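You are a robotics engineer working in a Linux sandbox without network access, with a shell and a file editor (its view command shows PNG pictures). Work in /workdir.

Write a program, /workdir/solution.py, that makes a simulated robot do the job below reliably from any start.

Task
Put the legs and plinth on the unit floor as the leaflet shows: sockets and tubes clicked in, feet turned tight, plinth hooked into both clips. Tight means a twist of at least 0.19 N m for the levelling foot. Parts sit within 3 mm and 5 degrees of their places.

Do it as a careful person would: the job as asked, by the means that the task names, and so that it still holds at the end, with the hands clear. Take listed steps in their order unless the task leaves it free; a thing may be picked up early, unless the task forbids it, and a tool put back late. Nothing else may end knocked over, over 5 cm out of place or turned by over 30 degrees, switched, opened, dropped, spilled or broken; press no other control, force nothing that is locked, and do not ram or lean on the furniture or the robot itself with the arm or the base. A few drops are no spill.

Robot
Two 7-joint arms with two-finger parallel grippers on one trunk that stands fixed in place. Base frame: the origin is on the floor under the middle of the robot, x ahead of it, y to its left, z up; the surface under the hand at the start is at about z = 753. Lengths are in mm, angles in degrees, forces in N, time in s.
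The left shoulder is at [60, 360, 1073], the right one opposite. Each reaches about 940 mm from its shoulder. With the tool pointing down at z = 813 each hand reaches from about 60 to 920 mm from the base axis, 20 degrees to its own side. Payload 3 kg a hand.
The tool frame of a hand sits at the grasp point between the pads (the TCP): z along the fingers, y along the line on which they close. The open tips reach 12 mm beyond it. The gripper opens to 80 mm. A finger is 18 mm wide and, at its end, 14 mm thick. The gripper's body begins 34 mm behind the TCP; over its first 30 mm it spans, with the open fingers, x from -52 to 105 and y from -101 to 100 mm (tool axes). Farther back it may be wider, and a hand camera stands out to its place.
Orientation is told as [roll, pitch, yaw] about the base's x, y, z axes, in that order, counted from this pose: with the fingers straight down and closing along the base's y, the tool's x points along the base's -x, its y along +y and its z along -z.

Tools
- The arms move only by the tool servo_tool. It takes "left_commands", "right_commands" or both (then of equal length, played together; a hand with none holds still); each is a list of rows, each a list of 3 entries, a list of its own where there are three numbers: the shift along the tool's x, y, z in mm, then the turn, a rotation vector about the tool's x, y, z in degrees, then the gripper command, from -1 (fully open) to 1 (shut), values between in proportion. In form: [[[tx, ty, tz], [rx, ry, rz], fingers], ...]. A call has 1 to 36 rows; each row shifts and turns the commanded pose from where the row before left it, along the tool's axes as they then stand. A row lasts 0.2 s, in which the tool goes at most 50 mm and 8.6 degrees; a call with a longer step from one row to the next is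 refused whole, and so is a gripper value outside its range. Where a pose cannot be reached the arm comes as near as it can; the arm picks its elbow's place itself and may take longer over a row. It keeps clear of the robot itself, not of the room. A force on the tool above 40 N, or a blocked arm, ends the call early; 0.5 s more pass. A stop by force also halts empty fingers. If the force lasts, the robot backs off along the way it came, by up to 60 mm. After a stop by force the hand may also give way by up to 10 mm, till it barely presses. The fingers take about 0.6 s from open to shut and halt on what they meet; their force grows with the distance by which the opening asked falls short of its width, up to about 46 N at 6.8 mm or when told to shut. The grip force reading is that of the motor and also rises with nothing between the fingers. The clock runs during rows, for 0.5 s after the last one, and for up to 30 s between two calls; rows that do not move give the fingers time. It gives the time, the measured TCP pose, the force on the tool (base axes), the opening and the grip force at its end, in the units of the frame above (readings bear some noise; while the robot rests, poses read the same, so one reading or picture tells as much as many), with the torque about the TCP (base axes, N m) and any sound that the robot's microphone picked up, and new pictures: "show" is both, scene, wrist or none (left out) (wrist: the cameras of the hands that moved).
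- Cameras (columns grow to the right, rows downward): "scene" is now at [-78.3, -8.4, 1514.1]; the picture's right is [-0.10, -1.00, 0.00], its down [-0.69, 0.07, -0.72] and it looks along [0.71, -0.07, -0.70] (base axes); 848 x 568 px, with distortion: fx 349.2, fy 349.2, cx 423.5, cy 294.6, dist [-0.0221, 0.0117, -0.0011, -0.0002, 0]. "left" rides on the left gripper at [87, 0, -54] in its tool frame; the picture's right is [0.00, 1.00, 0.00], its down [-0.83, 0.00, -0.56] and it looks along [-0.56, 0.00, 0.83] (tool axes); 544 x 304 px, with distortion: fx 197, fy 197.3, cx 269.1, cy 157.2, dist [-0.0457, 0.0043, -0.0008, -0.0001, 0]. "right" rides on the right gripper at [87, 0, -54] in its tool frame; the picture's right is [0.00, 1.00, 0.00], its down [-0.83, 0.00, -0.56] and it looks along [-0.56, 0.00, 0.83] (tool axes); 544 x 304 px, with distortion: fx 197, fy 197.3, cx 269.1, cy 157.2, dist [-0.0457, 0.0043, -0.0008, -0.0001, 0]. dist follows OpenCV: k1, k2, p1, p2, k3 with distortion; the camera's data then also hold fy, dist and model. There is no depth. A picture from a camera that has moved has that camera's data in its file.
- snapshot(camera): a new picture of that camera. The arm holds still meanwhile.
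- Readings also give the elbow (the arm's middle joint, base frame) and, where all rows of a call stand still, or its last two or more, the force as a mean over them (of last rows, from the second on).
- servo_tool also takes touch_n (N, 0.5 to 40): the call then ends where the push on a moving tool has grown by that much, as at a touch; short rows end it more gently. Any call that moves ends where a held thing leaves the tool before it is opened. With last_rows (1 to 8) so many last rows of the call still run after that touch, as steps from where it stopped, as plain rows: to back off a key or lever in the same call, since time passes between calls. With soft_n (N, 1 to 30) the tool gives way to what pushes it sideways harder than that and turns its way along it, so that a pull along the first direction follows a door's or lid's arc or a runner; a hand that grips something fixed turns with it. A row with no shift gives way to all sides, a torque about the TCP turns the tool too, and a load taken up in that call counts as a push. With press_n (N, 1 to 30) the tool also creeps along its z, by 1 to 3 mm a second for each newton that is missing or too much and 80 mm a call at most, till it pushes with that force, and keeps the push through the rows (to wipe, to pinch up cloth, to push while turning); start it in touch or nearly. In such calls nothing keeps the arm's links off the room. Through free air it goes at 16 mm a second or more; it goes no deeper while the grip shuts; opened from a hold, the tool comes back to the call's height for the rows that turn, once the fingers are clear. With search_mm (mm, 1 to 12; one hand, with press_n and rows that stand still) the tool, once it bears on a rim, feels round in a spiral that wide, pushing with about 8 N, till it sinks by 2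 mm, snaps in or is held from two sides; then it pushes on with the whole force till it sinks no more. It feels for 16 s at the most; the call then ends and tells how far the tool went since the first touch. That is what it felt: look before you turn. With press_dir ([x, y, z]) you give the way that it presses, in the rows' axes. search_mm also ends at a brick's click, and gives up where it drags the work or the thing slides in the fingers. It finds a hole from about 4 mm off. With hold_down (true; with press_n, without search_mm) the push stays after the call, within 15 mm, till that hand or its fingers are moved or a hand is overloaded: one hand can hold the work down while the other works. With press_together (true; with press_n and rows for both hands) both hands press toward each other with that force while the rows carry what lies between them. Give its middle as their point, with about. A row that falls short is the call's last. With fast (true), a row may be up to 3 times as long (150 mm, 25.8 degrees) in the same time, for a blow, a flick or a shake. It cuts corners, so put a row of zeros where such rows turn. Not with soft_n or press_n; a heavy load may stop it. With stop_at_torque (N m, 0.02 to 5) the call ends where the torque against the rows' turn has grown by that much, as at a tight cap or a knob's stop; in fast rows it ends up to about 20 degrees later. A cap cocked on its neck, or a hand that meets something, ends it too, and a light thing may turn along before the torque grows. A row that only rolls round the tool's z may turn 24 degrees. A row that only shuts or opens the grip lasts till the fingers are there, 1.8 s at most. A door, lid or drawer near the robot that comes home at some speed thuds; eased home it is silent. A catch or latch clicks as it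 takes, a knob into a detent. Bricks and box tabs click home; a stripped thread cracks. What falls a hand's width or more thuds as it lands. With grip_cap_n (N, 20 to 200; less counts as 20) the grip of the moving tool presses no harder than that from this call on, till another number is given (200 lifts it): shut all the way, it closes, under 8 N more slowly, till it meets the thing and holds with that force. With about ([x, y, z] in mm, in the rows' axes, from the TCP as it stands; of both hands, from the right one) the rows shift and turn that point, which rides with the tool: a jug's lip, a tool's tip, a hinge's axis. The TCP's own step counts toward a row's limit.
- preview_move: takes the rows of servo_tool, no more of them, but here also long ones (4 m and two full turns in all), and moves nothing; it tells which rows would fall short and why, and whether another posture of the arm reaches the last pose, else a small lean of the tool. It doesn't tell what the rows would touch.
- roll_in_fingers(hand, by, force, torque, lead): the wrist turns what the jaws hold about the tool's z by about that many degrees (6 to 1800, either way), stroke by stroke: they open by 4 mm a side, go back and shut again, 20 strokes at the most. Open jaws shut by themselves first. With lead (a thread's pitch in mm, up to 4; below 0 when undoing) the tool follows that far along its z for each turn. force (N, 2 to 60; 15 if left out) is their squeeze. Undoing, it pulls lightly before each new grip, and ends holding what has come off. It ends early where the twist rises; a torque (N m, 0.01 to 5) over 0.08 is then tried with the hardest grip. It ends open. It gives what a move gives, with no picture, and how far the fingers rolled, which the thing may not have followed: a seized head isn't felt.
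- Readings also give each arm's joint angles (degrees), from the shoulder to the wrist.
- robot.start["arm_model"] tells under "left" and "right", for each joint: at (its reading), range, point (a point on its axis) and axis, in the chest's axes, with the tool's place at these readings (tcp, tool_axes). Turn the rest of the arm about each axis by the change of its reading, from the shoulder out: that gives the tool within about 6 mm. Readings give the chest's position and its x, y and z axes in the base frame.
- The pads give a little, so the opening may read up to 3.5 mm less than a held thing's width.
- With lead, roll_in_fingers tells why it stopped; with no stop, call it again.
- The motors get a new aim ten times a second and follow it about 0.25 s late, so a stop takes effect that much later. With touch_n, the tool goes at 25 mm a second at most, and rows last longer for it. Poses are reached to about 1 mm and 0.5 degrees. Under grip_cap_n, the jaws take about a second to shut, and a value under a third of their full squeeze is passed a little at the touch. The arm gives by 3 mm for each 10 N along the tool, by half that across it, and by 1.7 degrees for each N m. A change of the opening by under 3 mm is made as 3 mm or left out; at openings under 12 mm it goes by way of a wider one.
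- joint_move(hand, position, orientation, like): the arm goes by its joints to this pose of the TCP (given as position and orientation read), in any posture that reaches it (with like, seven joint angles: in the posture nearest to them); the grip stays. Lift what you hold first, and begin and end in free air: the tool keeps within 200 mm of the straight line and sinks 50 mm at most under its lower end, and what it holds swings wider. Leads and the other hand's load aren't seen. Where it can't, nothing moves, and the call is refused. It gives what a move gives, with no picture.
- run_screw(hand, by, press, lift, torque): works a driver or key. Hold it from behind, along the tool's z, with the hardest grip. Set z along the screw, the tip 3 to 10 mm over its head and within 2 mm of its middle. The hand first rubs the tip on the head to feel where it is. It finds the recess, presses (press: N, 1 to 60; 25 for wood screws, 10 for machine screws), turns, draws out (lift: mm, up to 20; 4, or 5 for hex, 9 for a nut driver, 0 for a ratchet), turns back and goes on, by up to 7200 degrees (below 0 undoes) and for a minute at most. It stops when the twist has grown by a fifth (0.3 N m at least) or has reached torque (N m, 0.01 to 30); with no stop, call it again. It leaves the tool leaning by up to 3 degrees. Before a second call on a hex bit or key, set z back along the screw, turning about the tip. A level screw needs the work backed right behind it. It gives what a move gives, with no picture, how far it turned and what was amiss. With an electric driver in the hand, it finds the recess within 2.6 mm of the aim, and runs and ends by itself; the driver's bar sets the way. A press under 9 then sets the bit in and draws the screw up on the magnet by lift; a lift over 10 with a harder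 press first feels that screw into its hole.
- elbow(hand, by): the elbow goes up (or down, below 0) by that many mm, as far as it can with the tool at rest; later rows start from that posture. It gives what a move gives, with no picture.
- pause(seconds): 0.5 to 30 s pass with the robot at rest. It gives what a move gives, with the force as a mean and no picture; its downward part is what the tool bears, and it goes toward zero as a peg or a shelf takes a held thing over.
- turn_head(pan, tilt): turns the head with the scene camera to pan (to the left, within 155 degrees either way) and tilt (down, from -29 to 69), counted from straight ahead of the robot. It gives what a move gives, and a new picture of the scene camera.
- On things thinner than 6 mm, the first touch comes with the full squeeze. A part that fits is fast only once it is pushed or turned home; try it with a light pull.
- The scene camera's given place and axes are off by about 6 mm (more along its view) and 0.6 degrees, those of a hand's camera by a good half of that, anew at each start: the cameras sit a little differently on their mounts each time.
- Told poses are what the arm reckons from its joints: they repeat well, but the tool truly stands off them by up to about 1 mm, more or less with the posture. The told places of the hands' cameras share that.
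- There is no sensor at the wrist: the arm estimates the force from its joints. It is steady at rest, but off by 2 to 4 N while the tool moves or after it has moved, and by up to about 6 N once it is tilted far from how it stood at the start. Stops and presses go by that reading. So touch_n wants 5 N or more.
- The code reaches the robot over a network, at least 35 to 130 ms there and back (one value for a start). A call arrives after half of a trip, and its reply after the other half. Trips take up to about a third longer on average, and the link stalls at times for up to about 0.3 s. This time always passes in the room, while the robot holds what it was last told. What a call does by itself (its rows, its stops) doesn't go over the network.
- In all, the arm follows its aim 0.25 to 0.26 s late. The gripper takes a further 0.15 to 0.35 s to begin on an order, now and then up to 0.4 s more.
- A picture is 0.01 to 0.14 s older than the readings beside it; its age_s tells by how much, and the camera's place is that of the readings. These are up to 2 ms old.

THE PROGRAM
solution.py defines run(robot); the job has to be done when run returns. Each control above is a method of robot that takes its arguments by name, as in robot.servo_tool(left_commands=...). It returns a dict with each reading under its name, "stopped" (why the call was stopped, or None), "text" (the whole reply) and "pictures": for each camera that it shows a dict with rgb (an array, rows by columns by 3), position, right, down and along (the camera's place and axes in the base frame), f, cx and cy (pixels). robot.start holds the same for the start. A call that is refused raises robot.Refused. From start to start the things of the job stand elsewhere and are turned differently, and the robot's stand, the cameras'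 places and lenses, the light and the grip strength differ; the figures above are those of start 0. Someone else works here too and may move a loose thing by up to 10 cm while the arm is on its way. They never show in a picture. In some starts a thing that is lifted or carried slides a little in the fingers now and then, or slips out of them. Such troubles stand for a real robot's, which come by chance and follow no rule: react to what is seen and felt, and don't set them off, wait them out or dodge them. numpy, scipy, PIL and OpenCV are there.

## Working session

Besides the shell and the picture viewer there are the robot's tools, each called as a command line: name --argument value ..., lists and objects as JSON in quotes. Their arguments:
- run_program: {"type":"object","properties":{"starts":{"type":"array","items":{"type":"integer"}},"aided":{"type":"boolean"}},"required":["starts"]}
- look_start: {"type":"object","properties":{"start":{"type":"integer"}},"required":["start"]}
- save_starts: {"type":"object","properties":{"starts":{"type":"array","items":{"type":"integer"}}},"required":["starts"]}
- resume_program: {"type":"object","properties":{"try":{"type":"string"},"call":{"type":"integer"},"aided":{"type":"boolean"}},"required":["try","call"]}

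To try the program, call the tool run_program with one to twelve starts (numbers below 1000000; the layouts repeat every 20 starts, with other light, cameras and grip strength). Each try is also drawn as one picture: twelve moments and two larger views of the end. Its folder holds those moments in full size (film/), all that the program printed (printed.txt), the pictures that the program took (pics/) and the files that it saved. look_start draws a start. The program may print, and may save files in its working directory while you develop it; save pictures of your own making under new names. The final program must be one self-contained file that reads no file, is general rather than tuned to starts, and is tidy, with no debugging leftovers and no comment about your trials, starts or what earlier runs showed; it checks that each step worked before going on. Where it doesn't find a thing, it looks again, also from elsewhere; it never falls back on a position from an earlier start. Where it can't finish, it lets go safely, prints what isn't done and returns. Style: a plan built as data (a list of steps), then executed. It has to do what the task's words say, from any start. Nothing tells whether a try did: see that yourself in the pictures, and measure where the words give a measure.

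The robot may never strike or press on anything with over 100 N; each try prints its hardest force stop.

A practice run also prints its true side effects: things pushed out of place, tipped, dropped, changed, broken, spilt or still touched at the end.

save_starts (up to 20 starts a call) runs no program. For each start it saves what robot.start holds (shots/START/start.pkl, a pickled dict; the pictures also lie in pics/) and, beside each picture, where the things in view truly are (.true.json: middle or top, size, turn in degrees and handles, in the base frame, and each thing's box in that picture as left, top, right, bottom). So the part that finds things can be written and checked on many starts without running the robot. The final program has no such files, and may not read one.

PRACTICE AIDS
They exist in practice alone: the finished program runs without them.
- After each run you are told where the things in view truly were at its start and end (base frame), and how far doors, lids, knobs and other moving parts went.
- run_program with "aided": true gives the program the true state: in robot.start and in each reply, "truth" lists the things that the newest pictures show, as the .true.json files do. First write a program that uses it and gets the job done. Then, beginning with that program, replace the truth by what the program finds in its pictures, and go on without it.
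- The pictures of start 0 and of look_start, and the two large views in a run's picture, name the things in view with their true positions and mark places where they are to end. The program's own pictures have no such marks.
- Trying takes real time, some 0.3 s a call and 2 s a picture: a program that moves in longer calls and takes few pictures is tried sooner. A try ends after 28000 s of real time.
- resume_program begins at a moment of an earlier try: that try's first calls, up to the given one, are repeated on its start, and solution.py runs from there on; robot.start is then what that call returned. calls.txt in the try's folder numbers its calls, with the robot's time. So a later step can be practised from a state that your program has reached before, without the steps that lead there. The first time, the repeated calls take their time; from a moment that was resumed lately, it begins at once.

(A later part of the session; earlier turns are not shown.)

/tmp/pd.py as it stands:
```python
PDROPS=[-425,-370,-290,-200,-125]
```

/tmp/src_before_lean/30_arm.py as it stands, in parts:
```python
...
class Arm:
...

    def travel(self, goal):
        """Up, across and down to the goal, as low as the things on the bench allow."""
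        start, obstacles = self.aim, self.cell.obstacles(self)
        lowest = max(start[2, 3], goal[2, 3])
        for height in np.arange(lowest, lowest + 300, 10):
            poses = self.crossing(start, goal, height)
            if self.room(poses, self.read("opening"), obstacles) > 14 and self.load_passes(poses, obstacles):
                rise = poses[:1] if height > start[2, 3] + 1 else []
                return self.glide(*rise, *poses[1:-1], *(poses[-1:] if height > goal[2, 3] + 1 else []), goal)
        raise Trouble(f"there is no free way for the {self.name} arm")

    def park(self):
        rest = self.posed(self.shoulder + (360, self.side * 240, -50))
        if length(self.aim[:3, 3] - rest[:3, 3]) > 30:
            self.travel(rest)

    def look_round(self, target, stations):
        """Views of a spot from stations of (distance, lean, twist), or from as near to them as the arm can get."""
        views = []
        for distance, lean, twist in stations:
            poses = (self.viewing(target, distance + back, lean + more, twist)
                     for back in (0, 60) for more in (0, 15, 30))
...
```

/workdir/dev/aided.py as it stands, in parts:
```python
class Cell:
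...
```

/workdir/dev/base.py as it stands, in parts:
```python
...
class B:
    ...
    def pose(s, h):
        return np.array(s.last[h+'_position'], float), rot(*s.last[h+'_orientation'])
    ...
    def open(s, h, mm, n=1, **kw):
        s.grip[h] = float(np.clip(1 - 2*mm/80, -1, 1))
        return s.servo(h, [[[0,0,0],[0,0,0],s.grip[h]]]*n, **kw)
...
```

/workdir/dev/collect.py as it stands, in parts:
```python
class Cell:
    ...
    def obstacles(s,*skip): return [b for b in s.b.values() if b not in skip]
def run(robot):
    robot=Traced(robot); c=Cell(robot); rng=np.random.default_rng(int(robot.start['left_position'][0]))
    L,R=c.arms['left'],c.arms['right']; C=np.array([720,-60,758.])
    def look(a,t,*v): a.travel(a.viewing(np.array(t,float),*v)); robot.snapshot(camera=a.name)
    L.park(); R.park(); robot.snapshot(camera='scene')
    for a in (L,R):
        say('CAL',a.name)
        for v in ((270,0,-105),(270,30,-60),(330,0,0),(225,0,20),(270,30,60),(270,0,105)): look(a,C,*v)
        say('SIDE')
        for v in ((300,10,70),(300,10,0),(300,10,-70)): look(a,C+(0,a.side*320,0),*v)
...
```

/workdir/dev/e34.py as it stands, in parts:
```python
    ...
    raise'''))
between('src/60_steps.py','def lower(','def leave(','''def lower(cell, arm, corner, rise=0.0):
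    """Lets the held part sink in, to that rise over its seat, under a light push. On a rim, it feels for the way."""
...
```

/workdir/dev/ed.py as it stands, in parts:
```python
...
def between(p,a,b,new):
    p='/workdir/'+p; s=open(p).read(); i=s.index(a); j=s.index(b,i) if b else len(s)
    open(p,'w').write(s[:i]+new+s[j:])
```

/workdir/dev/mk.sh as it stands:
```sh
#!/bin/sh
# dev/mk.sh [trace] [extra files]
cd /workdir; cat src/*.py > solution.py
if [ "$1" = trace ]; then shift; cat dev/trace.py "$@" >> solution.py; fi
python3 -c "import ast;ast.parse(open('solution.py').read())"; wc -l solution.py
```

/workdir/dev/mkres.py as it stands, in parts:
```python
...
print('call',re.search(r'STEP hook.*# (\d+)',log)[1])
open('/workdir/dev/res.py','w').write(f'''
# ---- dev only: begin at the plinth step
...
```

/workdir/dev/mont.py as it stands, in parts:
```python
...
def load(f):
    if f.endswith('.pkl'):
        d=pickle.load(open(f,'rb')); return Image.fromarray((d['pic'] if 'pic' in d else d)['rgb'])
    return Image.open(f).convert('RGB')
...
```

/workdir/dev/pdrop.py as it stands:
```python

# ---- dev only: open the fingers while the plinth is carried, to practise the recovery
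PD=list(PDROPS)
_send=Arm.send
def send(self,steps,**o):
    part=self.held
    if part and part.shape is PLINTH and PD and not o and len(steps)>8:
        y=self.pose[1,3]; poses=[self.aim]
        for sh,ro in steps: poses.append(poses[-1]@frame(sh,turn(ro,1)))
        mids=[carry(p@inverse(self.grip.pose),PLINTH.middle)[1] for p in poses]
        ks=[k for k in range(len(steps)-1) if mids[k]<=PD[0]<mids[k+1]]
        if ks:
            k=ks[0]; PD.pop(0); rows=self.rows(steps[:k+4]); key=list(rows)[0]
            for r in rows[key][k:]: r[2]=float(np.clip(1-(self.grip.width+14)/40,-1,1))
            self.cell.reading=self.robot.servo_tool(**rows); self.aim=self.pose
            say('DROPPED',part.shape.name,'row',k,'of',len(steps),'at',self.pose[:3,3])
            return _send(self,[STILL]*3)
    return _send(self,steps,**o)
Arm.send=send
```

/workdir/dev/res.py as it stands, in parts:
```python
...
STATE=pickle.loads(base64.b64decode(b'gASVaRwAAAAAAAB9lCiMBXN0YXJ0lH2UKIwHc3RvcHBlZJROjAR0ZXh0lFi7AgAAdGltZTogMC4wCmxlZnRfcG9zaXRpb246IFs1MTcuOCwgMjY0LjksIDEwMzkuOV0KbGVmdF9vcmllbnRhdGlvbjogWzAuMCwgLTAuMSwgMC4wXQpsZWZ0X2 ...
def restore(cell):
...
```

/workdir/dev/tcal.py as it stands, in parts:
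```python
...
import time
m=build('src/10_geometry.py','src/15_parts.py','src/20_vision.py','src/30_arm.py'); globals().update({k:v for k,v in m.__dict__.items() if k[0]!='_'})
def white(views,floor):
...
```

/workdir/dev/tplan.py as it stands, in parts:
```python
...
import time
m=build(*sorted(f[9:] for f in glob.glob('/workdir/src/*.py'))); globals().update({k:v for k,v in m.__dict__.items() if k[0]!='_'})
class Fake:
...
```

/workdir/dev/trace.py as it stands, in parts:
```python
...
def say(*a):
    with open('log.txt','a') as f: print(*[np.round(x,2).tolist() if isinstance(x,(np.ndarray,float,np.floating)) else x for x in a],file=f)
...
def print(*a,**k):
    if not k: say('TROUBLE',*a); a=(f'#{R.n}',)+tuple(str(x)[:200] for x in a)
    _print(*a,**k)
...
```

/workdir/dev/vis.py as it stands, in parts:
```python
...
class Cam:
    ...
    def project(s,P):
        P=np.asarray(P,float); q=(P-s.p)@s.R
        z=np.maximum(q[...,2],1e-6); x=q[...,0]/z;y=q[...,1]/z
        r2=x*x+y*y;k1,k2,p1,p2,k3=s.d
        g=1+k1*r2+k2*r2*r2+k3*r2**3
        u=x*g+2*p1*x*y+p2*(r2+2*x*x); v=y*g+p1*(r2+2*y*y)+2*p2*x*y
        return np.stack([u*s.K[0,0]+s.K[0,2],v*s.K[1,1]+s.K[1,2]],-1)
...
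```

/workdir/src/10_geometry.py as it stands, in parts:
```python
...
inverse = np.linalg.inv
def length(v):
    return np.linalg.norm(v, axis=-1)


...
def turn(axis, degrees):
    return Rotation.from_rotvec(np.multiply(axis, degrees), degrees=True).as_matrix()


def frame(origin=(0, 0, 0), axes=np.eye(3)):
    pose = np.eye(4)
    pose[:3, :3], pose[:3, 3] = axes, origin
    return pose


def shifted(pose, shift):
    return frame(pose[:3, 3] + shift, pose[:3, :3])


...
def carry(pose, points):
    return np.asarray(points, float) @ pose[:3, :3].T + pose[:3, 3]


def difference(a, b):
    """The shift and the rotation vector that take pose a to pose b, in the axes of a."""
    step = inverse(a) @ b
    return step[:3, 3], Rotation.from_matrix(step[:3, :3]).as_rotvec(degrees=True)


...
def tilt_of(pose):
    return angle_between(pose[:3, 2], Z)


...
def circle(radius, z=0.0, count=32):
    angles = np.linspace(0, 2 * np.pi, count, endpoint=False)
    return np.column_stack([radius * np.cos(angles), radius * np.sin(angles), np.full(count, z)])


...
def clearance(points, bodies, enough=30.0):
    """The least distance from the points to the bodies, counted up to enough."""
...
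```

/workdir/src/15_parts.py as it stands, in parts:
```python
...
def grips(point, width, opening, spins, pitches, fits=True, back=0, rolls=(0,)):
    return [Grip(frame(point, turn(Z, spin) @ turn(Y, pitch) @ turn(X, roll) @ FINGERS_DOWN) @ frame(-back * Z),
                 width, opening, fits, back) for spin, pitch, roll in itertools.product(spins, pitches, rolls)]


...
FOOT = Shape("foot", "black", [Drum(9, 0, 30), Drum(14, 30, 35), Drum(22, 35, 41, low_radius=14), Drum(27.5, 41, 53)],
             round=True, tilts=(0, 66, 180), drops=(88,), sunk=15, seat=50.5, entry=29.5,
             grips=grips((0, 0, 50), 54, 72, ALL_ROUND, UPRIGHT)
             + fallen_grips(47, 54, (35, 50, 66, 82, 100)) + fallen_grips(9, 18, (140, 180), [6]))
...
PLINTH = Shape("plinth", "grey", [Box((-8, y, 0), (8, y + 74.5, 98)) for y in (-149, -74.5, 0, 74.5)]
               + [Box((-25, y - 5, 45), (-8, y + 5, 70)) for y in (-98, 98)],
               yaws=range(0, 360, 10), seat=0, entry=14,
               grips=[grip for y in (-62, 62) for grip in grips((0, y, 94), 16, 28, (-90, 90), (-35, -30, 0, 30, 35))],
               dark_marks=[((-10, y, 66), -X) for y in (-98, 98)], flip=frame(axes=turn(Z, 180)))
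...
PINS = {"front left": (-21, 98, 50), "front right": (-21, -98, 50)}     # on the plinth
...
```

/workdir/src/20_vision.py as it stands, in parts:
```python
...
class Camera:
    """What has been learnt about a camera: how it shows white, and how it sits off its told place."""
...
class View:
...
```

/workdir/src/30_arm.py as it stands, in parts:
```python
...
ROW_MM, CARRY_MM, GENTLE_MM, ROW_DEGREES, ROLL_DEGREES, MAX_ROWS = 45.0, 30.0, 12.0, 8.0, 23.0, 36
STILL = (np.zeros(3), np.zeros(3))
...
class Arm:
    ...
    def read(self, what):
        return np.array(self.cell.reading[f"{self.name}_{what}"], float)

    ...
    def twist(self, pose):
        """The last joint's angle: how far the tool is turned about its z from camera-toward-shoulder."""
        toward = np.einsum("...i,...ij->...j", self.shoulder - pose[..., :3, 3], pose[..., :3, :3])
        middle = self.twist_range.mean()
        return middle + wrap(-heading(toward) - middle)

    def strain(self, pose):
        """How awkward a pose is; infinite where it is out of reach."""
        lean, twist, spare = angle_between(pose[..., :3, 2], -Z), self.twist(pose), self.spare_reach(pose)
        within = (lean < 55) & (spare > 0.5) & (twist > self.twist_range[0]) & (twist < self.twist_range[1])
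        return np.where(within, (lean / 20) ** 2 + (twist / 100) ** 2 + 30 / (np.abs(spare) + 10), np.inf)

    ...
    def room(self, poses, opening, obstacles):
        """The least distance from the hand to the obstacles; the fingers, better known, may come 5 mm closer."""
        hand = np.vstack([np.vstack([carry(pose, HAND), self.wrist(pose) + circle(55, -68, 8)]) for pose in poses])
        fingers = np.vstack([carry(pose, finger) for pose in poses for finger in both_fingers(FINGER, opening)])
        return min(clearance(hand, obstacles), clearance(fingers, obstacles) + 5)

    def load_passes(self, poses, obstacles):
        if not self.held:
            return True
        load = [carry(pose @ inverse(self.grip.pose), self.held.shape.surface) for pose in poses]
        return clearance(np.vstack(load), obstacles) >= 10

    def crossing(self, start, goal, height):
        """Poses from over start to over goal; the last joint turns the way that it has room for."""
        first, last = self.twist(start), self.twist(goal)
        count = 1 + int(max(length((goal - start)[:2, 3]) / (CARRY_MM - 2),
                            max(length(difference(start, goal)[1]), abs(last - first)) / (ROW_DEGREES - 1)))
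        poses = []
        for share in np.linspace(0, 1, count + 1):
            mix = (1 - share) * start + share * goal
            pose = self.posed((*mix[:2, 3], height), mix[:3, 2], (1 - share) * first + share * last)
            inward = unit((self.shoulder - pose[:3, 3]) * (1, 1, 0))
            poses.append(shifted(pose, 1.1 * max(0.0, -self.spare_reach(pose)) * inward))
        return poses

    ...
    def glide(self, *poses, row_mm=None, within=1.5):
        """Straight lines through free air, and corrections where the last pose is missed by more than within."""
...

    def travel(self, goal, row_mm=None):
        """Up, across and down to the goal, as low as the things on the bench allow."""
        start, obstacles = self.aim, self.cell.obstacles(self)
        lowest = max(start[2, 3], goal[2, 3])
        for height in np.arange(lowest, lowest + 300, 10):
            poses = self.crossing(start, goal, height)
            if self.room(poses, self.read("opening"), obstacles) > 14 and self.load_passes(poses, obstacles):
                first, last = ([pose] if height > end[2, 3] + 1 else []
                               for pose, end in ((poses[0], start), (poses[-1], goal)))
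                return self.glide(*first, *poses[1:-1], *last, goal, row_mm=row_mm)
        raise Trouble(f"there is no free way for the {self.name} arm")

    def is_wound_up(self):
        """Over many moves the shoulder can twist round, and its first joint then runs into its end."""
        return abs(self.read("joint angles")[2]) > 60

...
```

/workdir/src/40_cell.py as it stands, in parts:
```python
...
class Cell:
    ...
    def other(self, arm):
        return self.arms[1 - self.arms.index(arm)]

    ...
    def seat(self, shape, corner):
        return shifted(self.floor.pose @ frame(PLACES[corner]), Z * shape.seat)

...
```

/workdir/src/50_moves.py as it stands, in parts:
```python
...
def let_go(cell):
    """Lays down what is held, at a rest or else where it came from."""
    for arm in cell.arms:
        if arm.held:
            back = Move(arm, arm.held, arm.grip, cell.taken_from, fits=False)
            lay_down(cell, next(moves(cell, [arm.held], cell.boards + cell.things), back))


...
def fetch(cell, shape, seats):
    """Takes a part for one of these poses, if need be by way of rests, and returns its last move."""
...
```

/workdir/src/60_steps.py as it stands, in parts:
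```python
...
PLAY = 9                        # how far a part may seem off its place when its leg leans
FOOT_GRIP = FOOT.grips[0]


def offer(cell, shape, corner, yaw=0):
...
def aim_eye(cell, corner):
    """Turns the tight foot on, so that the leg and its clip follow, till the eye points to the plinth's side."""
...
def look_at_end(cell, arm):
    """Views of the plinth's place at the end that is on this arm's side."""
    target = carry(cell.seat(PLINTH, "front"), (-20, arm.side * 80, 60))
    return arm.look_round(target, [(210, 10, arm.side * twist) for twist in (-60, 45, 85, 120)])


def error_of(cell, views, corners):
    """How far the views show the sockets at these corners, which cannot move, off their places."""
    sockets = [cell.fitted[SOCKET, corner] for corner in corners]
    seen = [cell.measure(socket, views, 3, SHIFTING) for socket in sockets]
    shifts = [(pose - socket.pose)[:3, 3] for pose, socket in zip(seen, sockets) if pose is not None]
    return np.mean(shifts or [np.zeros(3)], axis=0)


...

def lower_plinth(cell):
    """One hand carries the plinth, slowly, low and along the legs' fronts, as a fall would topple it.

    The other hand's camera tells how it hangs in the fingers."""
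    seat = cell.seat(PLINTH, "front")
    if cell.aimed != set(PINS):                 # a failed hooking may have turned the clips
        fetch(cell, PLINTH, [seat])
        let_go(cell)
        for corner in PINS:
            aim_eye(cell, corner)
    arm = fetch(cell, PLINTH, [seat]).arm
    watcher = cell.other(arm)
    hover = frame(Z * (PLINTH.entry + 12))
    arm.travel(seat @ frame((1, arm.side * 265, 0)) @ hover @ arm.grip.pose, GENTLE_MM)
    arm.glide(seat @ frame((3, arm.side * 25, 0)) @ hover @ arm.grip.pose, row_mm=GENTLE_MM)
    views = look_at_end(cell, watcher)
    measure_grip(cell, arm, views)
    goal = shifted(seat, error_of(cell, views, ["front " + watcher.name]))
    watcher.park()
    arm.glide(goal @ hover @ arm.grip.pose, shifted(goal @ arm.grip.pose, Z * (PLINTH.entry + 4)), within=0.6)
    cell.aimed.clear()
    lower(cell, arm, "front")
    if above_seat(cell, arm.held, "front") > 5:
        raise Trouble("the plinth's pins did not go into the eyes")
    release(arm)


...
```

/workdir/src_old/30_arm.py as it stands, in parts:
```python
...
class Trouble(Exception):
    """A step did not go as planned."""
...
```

View /workdir/runs/034_start33/film.png

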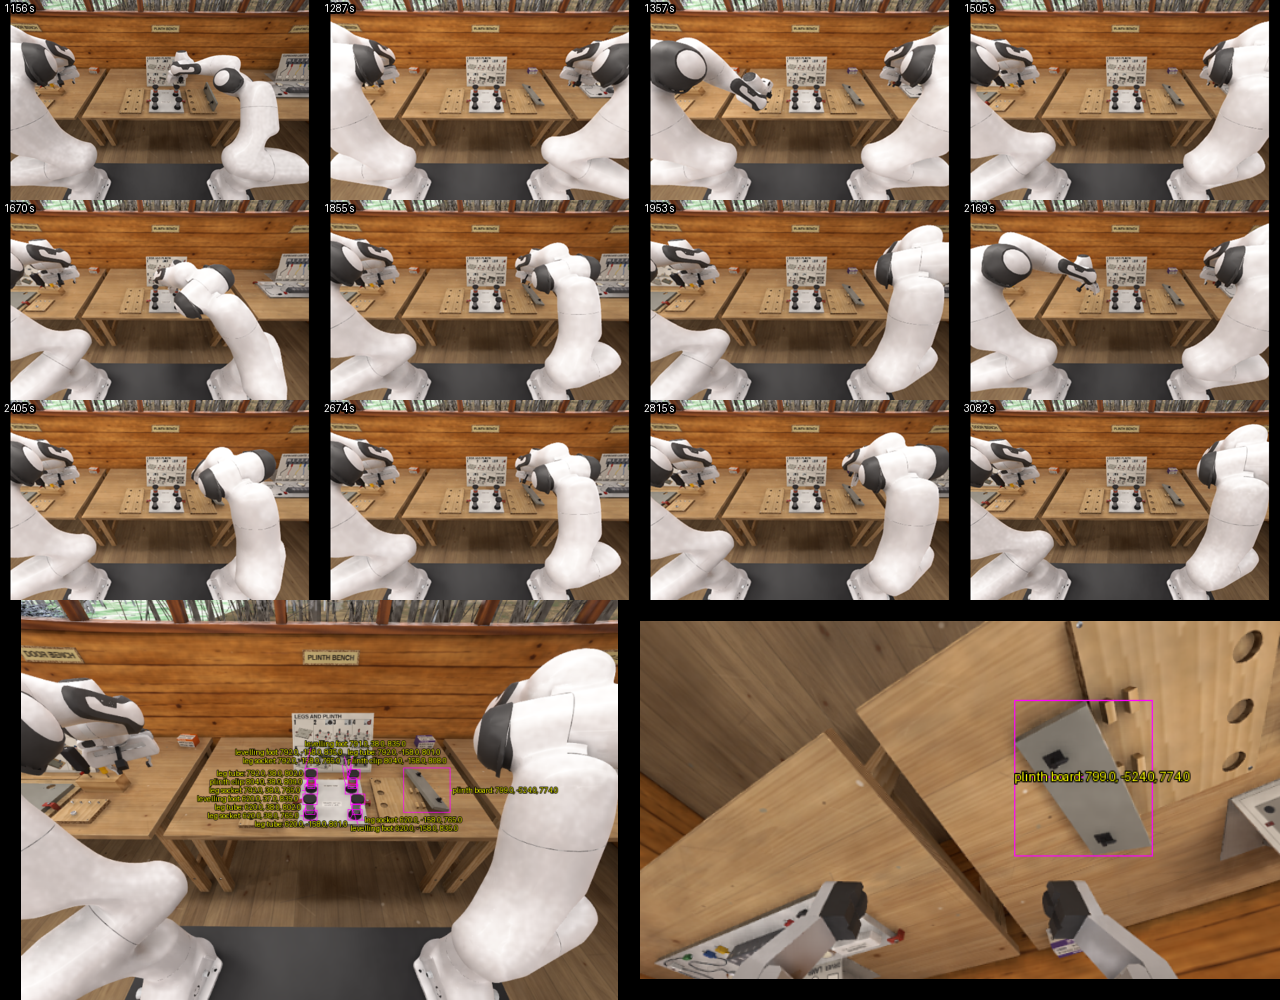

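```bash
cd /workdir && python3 - <<'E'
p='/workdir/dev/pdrop.py'; s=open(p).read()
s=s.replace("""            return _send(self,[STILL]*3)
""","""            self.robot.pause(seconds=2); self.robot.snapshot(camera='scene')
            t=[t for t in R.truth if t['name']=='plinth board']; say('AFTER DROP',t and (t[0]['centre'],t[0]['tilt'],t[0]['yaw'])); print('after drop',t and (t[0]['centre'],t[0]['tilt'],t[0]['yaw']))
            if t and t[0]['tilt']>50: raise RuntimeError('toppled')
            return _send(self,[STILL]*3)
""")
open(p,'w').write(s)
E
echo "PDROPS=[-260,-125,-200]" > /tmp/pd.py; dev/mk.sh trace dev/res.py /tmp/pd.py dev/pdrop.py
```

```text
1778 solution.py
```

resume_program --try "030_start33" --call 714 --aided true

```text
start 33: the program ran to its end; ended at 1433 s after 157 calls; force stops 0; side effects: none; picture: runs/035_start33/film.png
truly, at the start (base frame, mm): plinth clip middle [648.0, -383.0, 766.0], turned -69.0 degrees; plinth clip middle [818.0, -384.0, 766.0], turned -105.0 degrees; plinth board middle [725.0, -451.0, 807.0], turned -180.0 degrees; leg socket middle [600.0, 202.0, 765.0], turned -90.0 degrees; leg tube middle [600.0, -300.0, 785.0], turned -90.0 degrees; levelling foot middle [600.0, 292.0, 769.0], turned -90.0 degrees; leg socket middle [685.0, 202.0, 765.0], turned -90.0 degrees; leg tube middle [685.0, -300.0, 785.0], turned -90.0 degrees; levelling foot middle [685.0, 292.0, 769.0], turned -90.0 degrees; leg socket middle [770.0, 202.0, 765.0], turned -90.0 degrees; leg tube middle [770.0, -300.0, 785.0], turned -90.0 degrees; levelling foot middle [770.0, 292.0, 769.0], turned -90.0 degrees; leg socket middle [855.0, 202.0, 765.0], turned -90.0 degrees; leg tube middle [855.0, -300.0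, 785.0], turned -90.0 degrees; levelling foot middle [855.0, 292.0, 769.0], turned -90.0 degrees
truly, at the end (base frame, mm): plinth clip middle [805.0, 38.0, 809.0], turned -91.0 degrees; plinth clip middle [806.0, -158.0, 808.0], turned -92.0 degrees; plinth board middle [842.0, -60.0, 807.0], turned -90.0 degrees; leg socket middle [792.0, -158.0, 765.0], turned -140.0 degrees; leg tube middle [792.0, -158.0, 801.0], turned -95.0 degrees; levelling foot middle [792.0, -158.0, 835.0], turned -138.0 degrees; leg socket middle [620.0, -158.0, 765.0], turned -134.0 degrees; leg tube middle [620.0, -158.0, 801.0], turned -95.0 degrees; levelling foot middle [620.0, -158.0, 835.0], turned -137.0 degrees; leg socket middle [620.0, 38.0, 765.0], turned -117.0 degrees; leg tube middle [620.0, 38.0, 802.0], turned -80.0 degrees; levelling foot middle [620.0, 37.0, 835.0], turned -120.0 degrees; leg socket middle [792.0, 38.0, 765.0], turned -131.0 degrees; leg tube middle [792.0, 38.0, 802.0], turned -78.0 degrees; levelling foot middle [792.0, 38.0, 835.0], turned -133.0 degrees
#13 after drop ([843.0, -257.0, 807.0], 0, -89.0)
#14 Trying to hook the plinth into both clips: the plinth slipped out of the right hand.
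#45 after drop ([845.0, -116.0, 807.0], 0, -90.0)
#46 Trying to hook the plinth into both clips: the plinth slipped out of the right hand.
#78 after drop ([845.0, -196.0, 807.0], 0, -90.0)
#79 Trying to hook the plinth into both clips: the plinth slipped out of the right hand.
#157 Done: sockets and tubes clicked in, feet tight, plinth hooked into both clips.
```

```bash
cd /workdir && cat > /tmp/lane.py <<'E'
import pickle,sys,glob,numpy as np,base64
src=''.join(open(f).read() for f in sorted(glob.glob('/workdir/src/*.py'))); exec(src)
r=open('/workdir/dev/res.py').read(); exec(r[:r.index('PLAN[:]')])
class Rb: pass
Rb.start=STATE['start']
cell=Cell(Rb); restore(cell); arm=cell.arms[1]; pl=cell.loose[0]
cell.reading=dict(cell.reading); cell.reading['left_position']=[600,660,1023]
g=[g for g in PLINTH.grips if g.pose[1,3]<0 and abs(g.pose[1,2]-0.5)<0.01 and abs(arm.twist(pl.pose@g.pose)+14)<10][0]
arm.held,arm.grip=pl,g
start=shifted(pl.pose@g.pose,Z*36); seat=cell.seat(PLINTH,'front'); goal=seat@frame((1,-265,26))@g.pose
ob=cell.obstacles(arm)
for h in (start[2,3],start[2,3]+10):
    P=arm.crossing(start,goal,h)
    print(h,arm.room(P,16,ob),arm.load_passes(P,ob))
    for p in P[::3]+[P[-1]]:
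        L=carry(p@inverse(g.pose),PLINTH.surface); print('  ',p[:3,3].round(),round(L[:,2].min()-758,1),round(tilt_of(p@inverse(g.pose)),1),[(b.shape.name,round(clearance(L,[b]),1)) for b in ob if clearance(L,[b])<20])
E
python3 /tmp/lane.py
```

```text
888.3 30.0 False
   [ 664. -460.  888.] 36.3 0.0 []
   [ 708. -443.  888.] 17.5 5.3 [('board', 17.2)]
   [ 751. -426.  888.] 8.7 7.8 [('board', 8.4)]
   [ 795. -409.  888.] 12.9 6.7 [('board', 16.5)]
   [ 838. -392.  888.] 29.3 2.2 []
   [ 853. -387.  888.] 36.3 0.2 [('clip', 15.4)]
898.3 30.0 True
   [ 664. -460.  898.] 46.3 0.1 []
   [ 708. -443.  898.] 27.5 5.3 []
   [ 751. -426.  898.] 18.7 7.8 [('board', 18.4)]
   [ 795. -409.  898.] 23.0 6.7 []
   [ 838. -392.  898.] 39.3 2.1 []
   [ 853. -387.  898.] 46.2 0.4 [('clip', 15.0)]
```

```bash
cd /workdir && cat > /tmp/blk.py <<'E'
import pickle,sys,glob,numpy as np,base64,cv2
src=''.join(open(f).read() for f in sorted(glob.glob('/workdir/src/*.py'))); exec(src)
r=open('/workdir/dev/res.py').read(); exec(r[:r.index('PLAN[:]')])
ims=[]
for f in sorted(glob.glob('/workdir/runs/034_start33/v*_right.pkl'))[1:13]:
    d=pickle.load(open(f,'rb')); c=Camera(); c.white,c.fix=map(np.array,STATE['cams']['right']); v=View(d['pic'],c)
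    print(f[-20:],v.pose[:3,3].round(),v.project(np.array([[825,-440,758.],[625,-440,758]]))[0].round().tolist())
    im=v.rgb.clip(0,255).astype(np.uint8).copy(); cv2.putText(im,f[-15:-10],(5,20),0,.6,(255,255,0),1); ims.append(im)
cv2.imwrite('/tmp/blk.png',np.vstack([np.hstack(ims[i:i+3]) for i in range(0,12,3)])[...,::-1])
E
python3 /tmp/blk.py
```

```text
rt33/v0017_right.pkl [ 690. -286. 1019.] [[293.0, 146.0], [159.0, 124.0]]
rt33/v0020_right.pkl [ 602. -395. 1005.] [[250.0, 150.0], [222.0, -0.0]]
rt33/v0023_right.pkl [ 674. -516. 1018.] [[226.0, 114.0], [371.0, 60.0]]
rt33/v0026_right.pkl [5.200e+02 1.000e+00 1.018e+03] [[206.0, 262.0], [123.0, 240.0]]
rt33/v0029_right.pkl [ 500. -136. 1005.] [[-26.0, 112.0], [-147.0, -86.0]]
rt33/v0032_right.pkl [ 624. -204. 1018.] [[-109.0, -957.0], [503.0, -1021.0]]
rt33/v0048_right.pkl [ 559. -228. 1018.] [[326.0, 187.0], [232.0, 168.0]]
rt33/v0051_right.pkl [ 484. -346. 1005.] [[218.0, 191.0], [197.0, 104.0]]
rt33/v0054_right.pkl [ 566. -458. 1019.] [[138.0, 89.0], [262.0, 44.0]]
rt33/v0058_right.pkl [ 688.   13. 1020.] [[159.0, 249.0], [40.0, 224.0]]
rt33/v0061_right.pkl [ 656. -123. 1004.] [[-88.0, 11.0], [-546.0, -647.0]]
rt33/v0064_right.pkl [ 772. -200. 1018.] [[261.0, -1009.0], [1263.0, -1517.0]]
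```

View /tmp/blk.png

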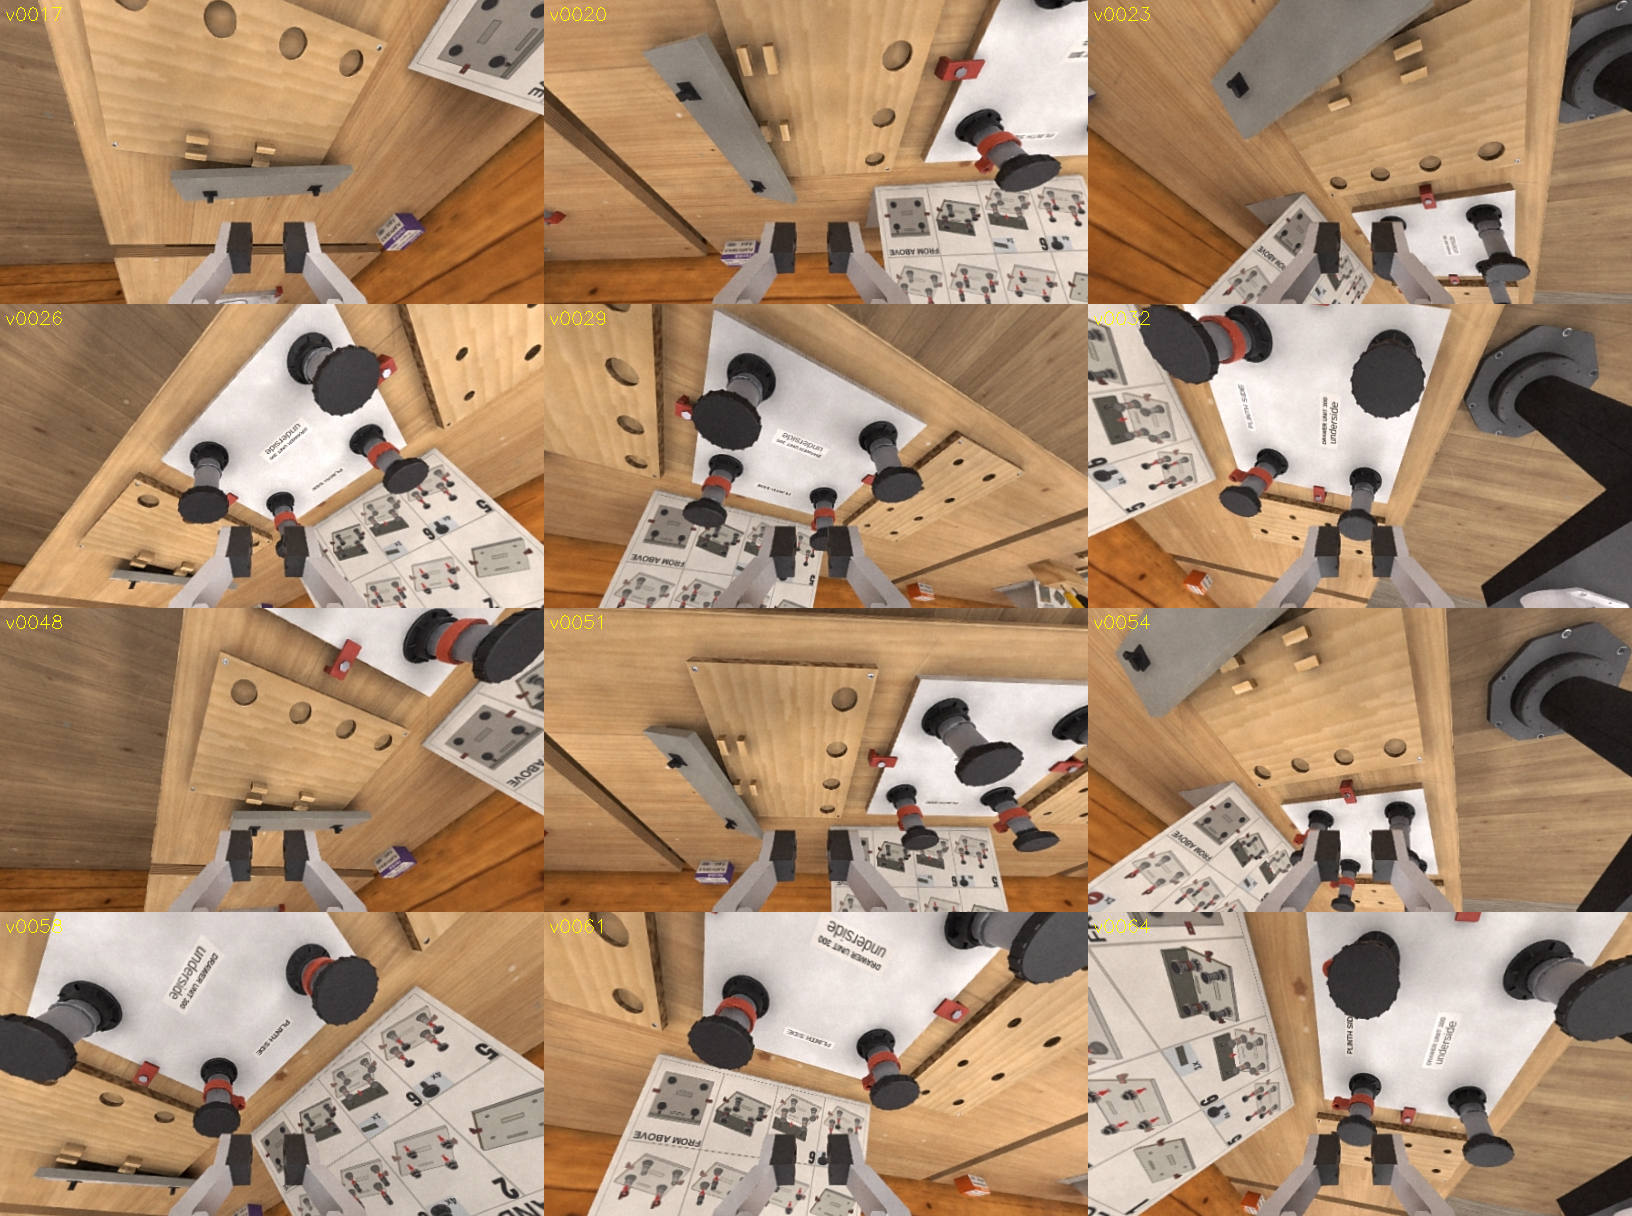

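```bash
cd /workdir && cat > /tmp/blk2.py <<'E'
import pickle,sys,glob,numpy as np,base64,cv2
src=''.join(open(f).read() for f in sorted(glob.glob('/workdir/src/*.py'))); exec(src)
r=open('/workdir/dev/res.py').read(); exec(r[:r.index('PLAN[:]')])
V={}
for n in (17,20,23,54):
    d=pickle.load(open(f'/workdir/runs/034_start33/v{n:04d}_right.pkl','rb')); c=Camera(); c.white,c.fix=map(np.array,STATE['cams']['right']); V[n]=View(d['pic'],c)
for obs in ({17:(197,140),20:(228,58),23:(326,74),54:(219,53)},{17:(266,149),20:(242,130),23:(252,103),54:(156,79)}):
    s=least_squares(lambda p:np.concatenate([V[n].project(p)[0]-px for n,px in obs.items()]),[700,-440,780]); print(s.x.round(1),s.fun.round(1))
ims=[]
for n,v in V.items():
    im=cv2.resize(v.rgb.clip(0,255).astype(np.uint8),None,fx=4,fy=4,interpolation=cv2.INTER_CUBIC)
    for x in (675,775):
        for z in (758,778):
            for p in v.project(np.array([[x+dx,y,z] for dx in(-15,15) for y in (-442,-432)],float))[0]: cv2.circle(im,tuple((p*4+1.5).astype(int)),2,(255,0,0) if z>760 else (0,0,255),-1)
    c=(v.project(np.array([725,-440,770.]))[0]*4).astype(int); im=np.pad(im,((300,300),(300,300),(0,0))); ims.append(im[c[1]+50:c[1]+550,c[0]:c[0]+600])
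cv2.imwrite('/tmp/blk.png',np.vstack([np.hstack(ims[:2]),np.hstack(ims[2:])])[...,::-1])
E
python3 /tmp/blk2.py
```

```text
[ 675.2 -446.1  769.4] [-0.2 -1.4 -2.3  0.7 -0.2 -0.1  0.5  1.3]
[ 775.9 -444.7  769.3] [-1.1 -1.  -0.5  0.9 -0.6  0.3  0.3 -0.1]
```

View /tmp/blk.png

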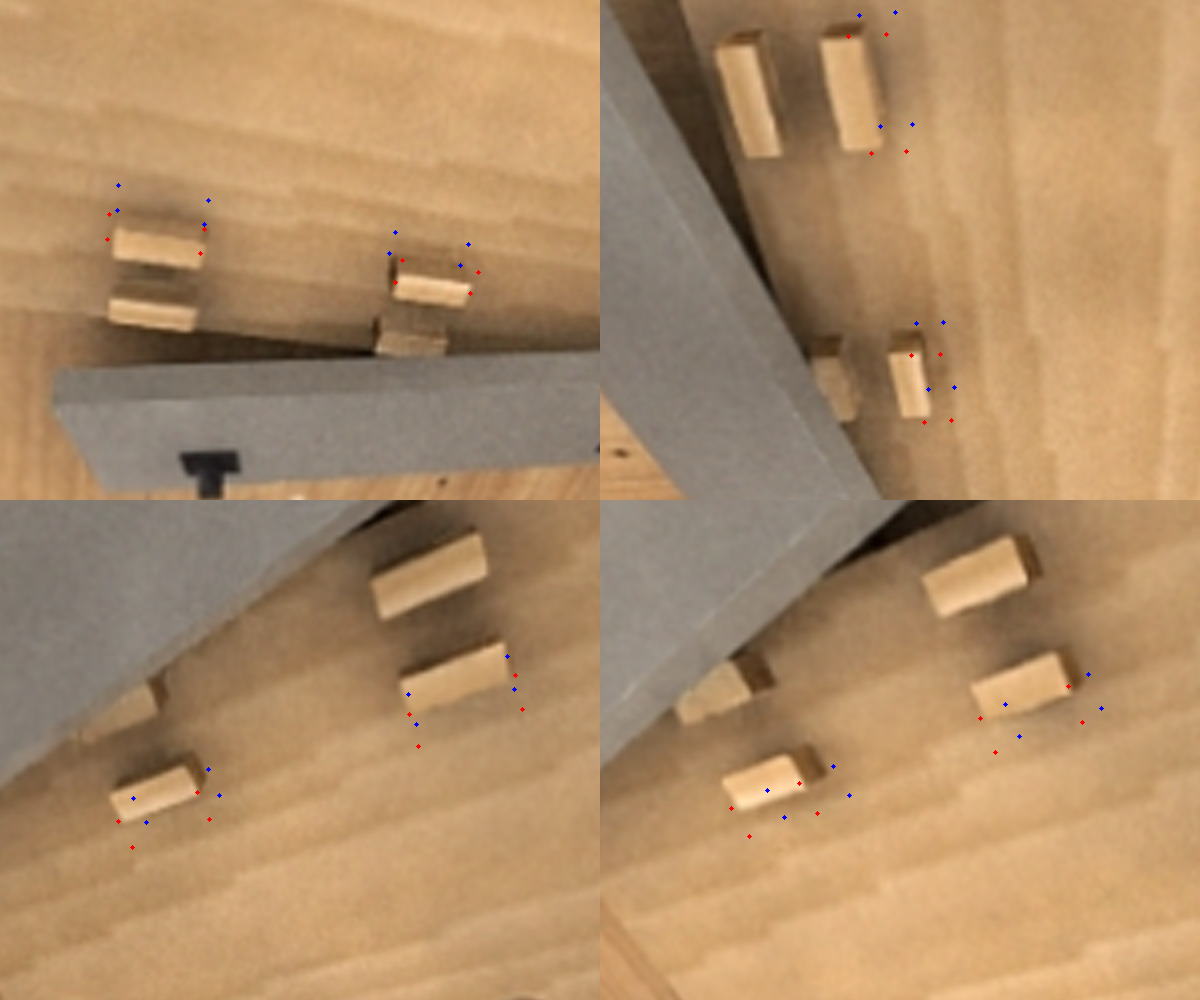

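```bash
cd /workdir && python3 - <<'E'
import sys; sys.path.insert(0,'/workdir/dev'); from ed import *
between('src/30_arm.py','    def load_passes(self','    def crossing(','''    def passes(self, poses):
        """Tells whether the hand and its load have room at all of these poses."""
        obstacles = self.cell.obstacles(self)
        if self.held:
            load = [carry(pose @ inverse(self.grip.pose), self.held.shape.surface) for pose in poses]
            if clearance(np.vstack(load), obstacles) < 10:
                return False
        return self.room(poses, self.read("opening"), obstacles) > 14

''')
between('src/30_arm.py','    def travel(self','    def is_wound_up(','''    def travel(self, goal):
        """Up, across and down to the goal, as low as the things on the bench allow."""
        start, lowest = self.aim, max(self.aim[2, 3], goal[2, 3])
        for height in np.arange(lowest, lowest + 300, 10):
            poses = self.crossing(start, goal, height)
            if self.passes(poses):
                first, last = ([pose] if height > end[2, 3] + 1 else []
                               for pose, end in ((poses[0], start), (poses[-1], goal)))
                return self.glide(*first, *poses[1:-1], *last, goal)
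        raise Trouble(f"there is no free way for the {self.name} arm")

    def travel_gently(self, goal):
        """Slowly and straight to the goal, so that the load stays low and level, if there is room for that."""
        shift, rotation = difference(self.aim, goal)
        poses = np.array([self.aim @ frame(share * shift, turn(rotation, share)) for share in np.linspace(0, 1, 25)])
        if np.isfinite(self.strain(poses)).all() and self.passes(poses):
            self.glide(goal, row_mm=GENTLE_MM)
        else:
            self.travel(goal)

''')
sub('src/60_steps.py',("arm.travel(seat @ frame((1, arm.side * 265, 0)) @ hover @ arm.grip.pose, GENTLE_MM)","arm.travel_gently(seat @ frame((1, arm.side * 265, 0)) @ hover @ arm.grip.pose)"))
E
grep -n "load_passes" src/*.py dev/*.py; echo "PDROPS=[-425,-400,-370,-345]" > /tmp/pd.py; dev/mk.sh trace dev/res.py /tmp/pd.py dev/pdrop.py
```

```text
dev/final_024.py:733:    def load_passes(self, poses, obstacles):
dev/final_024.py:816:            if self.room(poses, self.read("opening"), obstacles) > 14 and self.load_passes(poses, obstacles):
1789 solution.py
```

resume_program --try "030_start33" --call 714 --aided true

```text
start 33: the program crashed; ended at 1177 s after 12 calls; force stops 0; side effects: none; picture: runs/036_start33/film.png
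truly, at the start (base frame, mm): plinth clip middle [648.0, -383.0, 766.0], turned -69.0 degrees; plinth clip middle [818.0, -384.0, 766.0], turned -105.0 degrees; plinth board middle [725.0, -451.0, 807.0], turned -180.0 degrees; leg socket middle [600.0, 202.0, 765.0], turned -90.0 degrees; leg tube middle [600.0, -300.0, 785.0], turned -90.0 degrees; levelling foot middle [600.0, 292.0, 769.0], turned -90.0 degrees; leg socket middle [685.0, 202.0, 765.0], turned -90.0 degrees; leg tube middle [685.0, -300.0, 785.0], turned -90.0 degrees; levelling foot middle [685.0, 292.0, 769.0], turned -90.0 degrees; leg socket middle [770.0, 202.0, 765.0], turned -90.0 degrees; leg tube middle [770.0, -300.0, 785.0], turned -90.0 degrees; levelling foot middle [770.0, 292.0, 769.0], turned -90.0 degrees; leg socket middle [855.0, 202.0, 765.0], turned -90.0 degrees; leg tube middle [855.0, -300.0, 785.0], turned -90.0 degrees; levelling foot middle [855.0, 292.0, 769.0], turned -90.0 degrees
truly, at the end (base frame, mm): plinth clip middle [804.0, 38.0, 809.0], turned -90.0 degrees; plinth clip middle [804.0, -158.0, 808.0], turned -89.0 degrees; plinth board middle [775.0, -490.0, 788.0], turned -156.0 degrees; leg socket middle [792.0, -158.0, 765.0], turned -140.0 degrees; leg tube middle [792.0, -158.0, 801.0], turned -95.0 degrees; levelling foot middle [792.0, -158.0, 835.0], turned -138.0 degrees; leg socket middle [620.0, -158.0, 765.0], turned -134.0 degrees; leg tube middle [620.0, -158.0, 801.0], turned -95.0 degrees; levelling foot middle [620.0, -158.0, 835.0], turned -137.0 degrees; leg socket middle [620.0, 38.0, 765.0], turned -117.0 degrees; leg tube middle [620.0, 38.0, 802.0], turned -80.0 degrees; levelling foot middle [620.0, 37.0, 835.0], turned -120.0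 degrees; leg socket middle [792.0, 38.0, 765.0], turned -131.0 degrees; leg tube middle [792.0, 38.0, 802.0], turned -78.0 degrees; levelling foot middle [791.0, 38.0, 835.0], turned -133.0 degrees
#12 after drop ([775.0, -490.0, 788.0], 106, -156.0)
Traceback (most recent call last):
  File "solution.py", line 1766, in run
    _run3(W())
    ~~~~~^^^^^
  File "solution.py", line 1743, in run
    try: _run(R)
         ~~~~^^^
  File "solution.py", line 1659, in run
    if not attempt(cell, step):
           ~~~~~~~^^^^^^^^^^^^
  File "solution.py", line 1731, in attempt
    say('STEP',step.text,'#',R.n); ok=_attempt(cell,step)
                                      ~~~~~~~~^^^^^^^^^^^
  File "solution.py", line 1649, in attempt
    step.action(cell, *step.arguments)
    ~~~~~~~~~~~^^^^^^^^^^^^^^^^^^^^^^^
  File "solution.py", line 1595, in hook_plinth
    lower_plinth(cell)
    ~~~~~~~~~~~~^^^^^^
  File "solution.py", line 1565, in lower_plinth
    arm.travel_gently(seat @ frame((1, arm.side * 265, 0)) @ hover @ arm.grip.pose)
    ~~~~~~~~~~~~~~~~~^^^^^^^^^^^^^^^^^^^^^^^^^^^^^^^^^^^^^^^^^^^^^^^^^^^^^^^^^^^^^^
  File "solution.py", line 840, in travel_gently
    self.glide(goal, row_mm=GENTLE_MM)
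    ~~~~~~~~~~^^^^^^^^^^^^^^^^^^^^^^^^
  File "solution.py", line 814, in glide
    stopped = self.send(steps[first:first + MAX_ROWS])
  File "solution.py", line 1786, in send
    if t and t[0]['tilt']>50: raise RuntimeError('toppled')
                              ^^^^^^^^^^^^^^^^^^^^^^^^^^^^^
RuntimeError: toppled
```

```bash
cd /workdir && python3 - <<'E'
import sys; sys.path.insert(0,'/workdir/dev'); from ed import *
sub('src/30_arm.py',('''    def passes(self, poses):
        """Tells whether the hand and its load have room at all of these poses."""''','''    def passes(self, poses, gap=10):
        """Tells whether the hand has room at all of these poses, and its load keeps that gap to everything."""'''),
("            if clearance(np.vstack(load), obstacles) < 10:","            if clearance(np.vstack(load), obstacles) < gap:"),
("self.strain(poses)).all() and self.passes(poses):","self.strain(poses)).all() and self.passes(poses, gap=5):"))
between('src/60_steps.py','def lower_plinth(cell):','    views = look_at_end(cell, watcher)','''def bring_plinth(cell, seat):
    """Carries the plinth low, since a fall would topple it: off its stand, round, and along the legs' fronts."""
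    arm = fetch(cell, PLINTH, [seat]).arm
    to_go = max(length((arm.held.pose - seat)[:2, 3]), 30)
    for pose in (cell.plinth_rest, seat @ frame((1, arm.side * 265, 0)), seat @ frame((3, arm.side * 25, 0))):
        if length((pose - seat)[:2, 3]) < to_go:
            arm.travel_gently(shifted(pose, Z * PLINTH_HOVER) @ arm.grip.pose)
    return arm


def lower_plinth(cell):
    """One hand holds the plinth; the other one's camera tells how it hangs in the fingers."""
    seat = cell.seat(PLINTH, "front")
    if cell.aimed != set(PINS):                 # a failed hooking may have turned the clips
        fetch(cell, PLINTH, [seat])
        let_go(cell)
        for corner in PINS:
            aim_eye(cell, corner)
    arm = bring_plinth(cell, seat)
    watcher = cell.other(arm)
''')
sub('src/60_steps.py',("""    goal = shifted(seat, error_of(cell, views, ["front " + watcher.name]))
""","""    goal = shifted(seat, error_of(cell, views, ["front " + watcher.name])) @ arm.grip.pose
"""),
("arm.glide(goal @ hover @ arm.grip.pose, shifted(goal @ arm.grip.pose, Z * (PLINTH.entry + 4)), within=0.6)","arm.glide(shifted(goal, Z * PLINTH_HOVER), shifted(goal, Z * (PLINTH.entry + 4)), within=0.6)"),
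("FOOT_GRIP = FOOT.grips[0]\n","FOOT_GRIP = FOOT.grips[0]\nPLINTH_HOVER = PLINTH.entry + 12\n"))
E
echo "PDROPS=[-410,-375,-355,-340]" > /tmp/pd.py; dev/mk.sh trace dev/res.py /tmp/pd.py dev/pdrop.py
```

```text
1795 solution.py
```

resume_program --try "030_start33" --call 714 --aided true

```text
start 33: the program ran to its end; ended at 1272 s after 67 calls; force stops 0; side effects: none; picture: runs/037_start33/film.png
truly, at the start (base frame, mm): plinth clip middle [648.0, -383.0, 766.0], turned -69.0 degrees; plinth clip middle [818.0, -384.0, 766.0], turned -105.0 degrees; plinth board middle [725.0, -451.0, 807.0], turned -180.0 degrees; leg socket middle [600.0, 202.0, 765.0], turned -90.0 degrees; leg tube middle [600.0, -300.0, 785.0], turned -90.0 degrees; levelling foot middle [600.0, 292.0, 769.0], turned -90.0 degrees; leg socket middle [685.0, 202.0, 765.0], turned -90.0 degrees; leg tube middle [685.0, -300.0, 785.0], turned -90.0 degrees; levelling foot middle [685.0, 292.0, 769.0], turned -90.0 degrees; leg socket middle [770.0, 202.0, 765.0], turned -90.0 degrees; leg tube middle [770.0, -300.0, 785.0], turned -90.0 degrees; levelling foot middle [770.0, 292.0, 769.0], turned -90.0 degrees; leg socket middle [855.0, 202.0, 765.0], turned -90.0 degrees; leg tube middle [855.0, -300.0, 785.0], turned -90.0 degrees; levelling foot middle [855.0, 292.0, 769.0], turned -90.0 degrees
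truly, at the end (base frame, mm): plinth clip middle [805.0, 38.0, 809.0], turned -90.0 degrees; plinth clip middle [805.0, -158.0, 808.0], turned -90.0 degrees; plinth board middle [842.0, -60.0, 807.0], turned -90.0 degrees; leg socket middle [792.0, -158.0, 765.0], turned -140.0 degrees; leg tube middle [792.0, -158.0, 801.0], turned -95.0 degrees; levelling foot middle [792.0, -158.0, 835.0], turned -138.0 degrees; leg socket middle [620.0, -158.0, 765.0], turned -134.0 degrees; leg tube middle [620.0, -158.0, 801.0], turned -95.0 degrees; levelling foot middle [620.0, -158.0, 835.0], turned -137.0 degrees; leg socket middle [620.0, 38.0, 765.0], turned -117.0 degrees; leg tube middle [620.0, 38.0, 802.0], turned -80.0 degrees; levelling foot middle [620.0, 37.0, 835.0], turned -120.0 degrees; leg socket middle [792.0, 38.0, 765.0], turned -131.0 degrees; leg tube middle [792.0, 38.0, 802.0], turned -78.0 degrees; levelling foot middle [791.0, 38.0, 835.0], turned -133.0 degrees
#67 Done: sockets and tubes clicked in, feet tight, plinth hooked into both clips.
```

```bash
cd /workdir && sed -n 12,17p runs/037_start33/log.txt | cut -c1-200; sed -i 's/len(steps)>8/len(steps)>4/' dev/pdrop.py; echo "PDROPS=[-410,-375,-355,-340]" > /tmp/pd.py; dev/mk.sh trace dev/res.py /tmp/pd.py dev/pdrop.py
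```

```text
  #7 1169.7 r7 {'touch_n': 12} p=[664.5,-460.8,852.8] o=[0.2,-29.9,0.2] F=[0.1,-1.5,-1.5] Mz=0.15 op=27.6 q467=[130.6,-7.5,-31.5] 
  #8 1170.9 r1  p=[664.5,-460.6,852.8] o=[0.2,-29.9,0.2] F=[-0.9,-1.1,-0.8] Mz=0.24 op=16.0 q467=[130.7,-7.5,-31.6] 
  #9 1172.1 r3  p=[664.0,-460.9,887.8] o=[0.2,-29.8,0.1] F=[0.3,-2.4,-3.0] Mz=0.17 op=16.0 q467=[131.8,-3.1,-30.3] 
  #10 1174.0 r7  p=[664.3,-390.2,878.6] o=[0.2,-30.0,0.0] F=[-0.4,-0.6,-1.5] Mz=0.09 op=16.0 q467=[133.1,-6.1,-23.4] 
  #11 1178.1 r17  p=[852.7,-385.7,877.5] o=[0.0,-30.1,90.0] F=[-1.3,-0.5,-5.0] Mz=0.13 op=16.0 q467=[38.4,76.8,-96.5] 
  #12 1179.2 r2  p=[853.5,-387.8,879.9] o=[0.0,-29.9,90.4] F=[-0.3,-1.1,-2.2] Mz=0.13 op=16.0 q467=[35.9,78.4,-96.9] 
1795 solution.py
```

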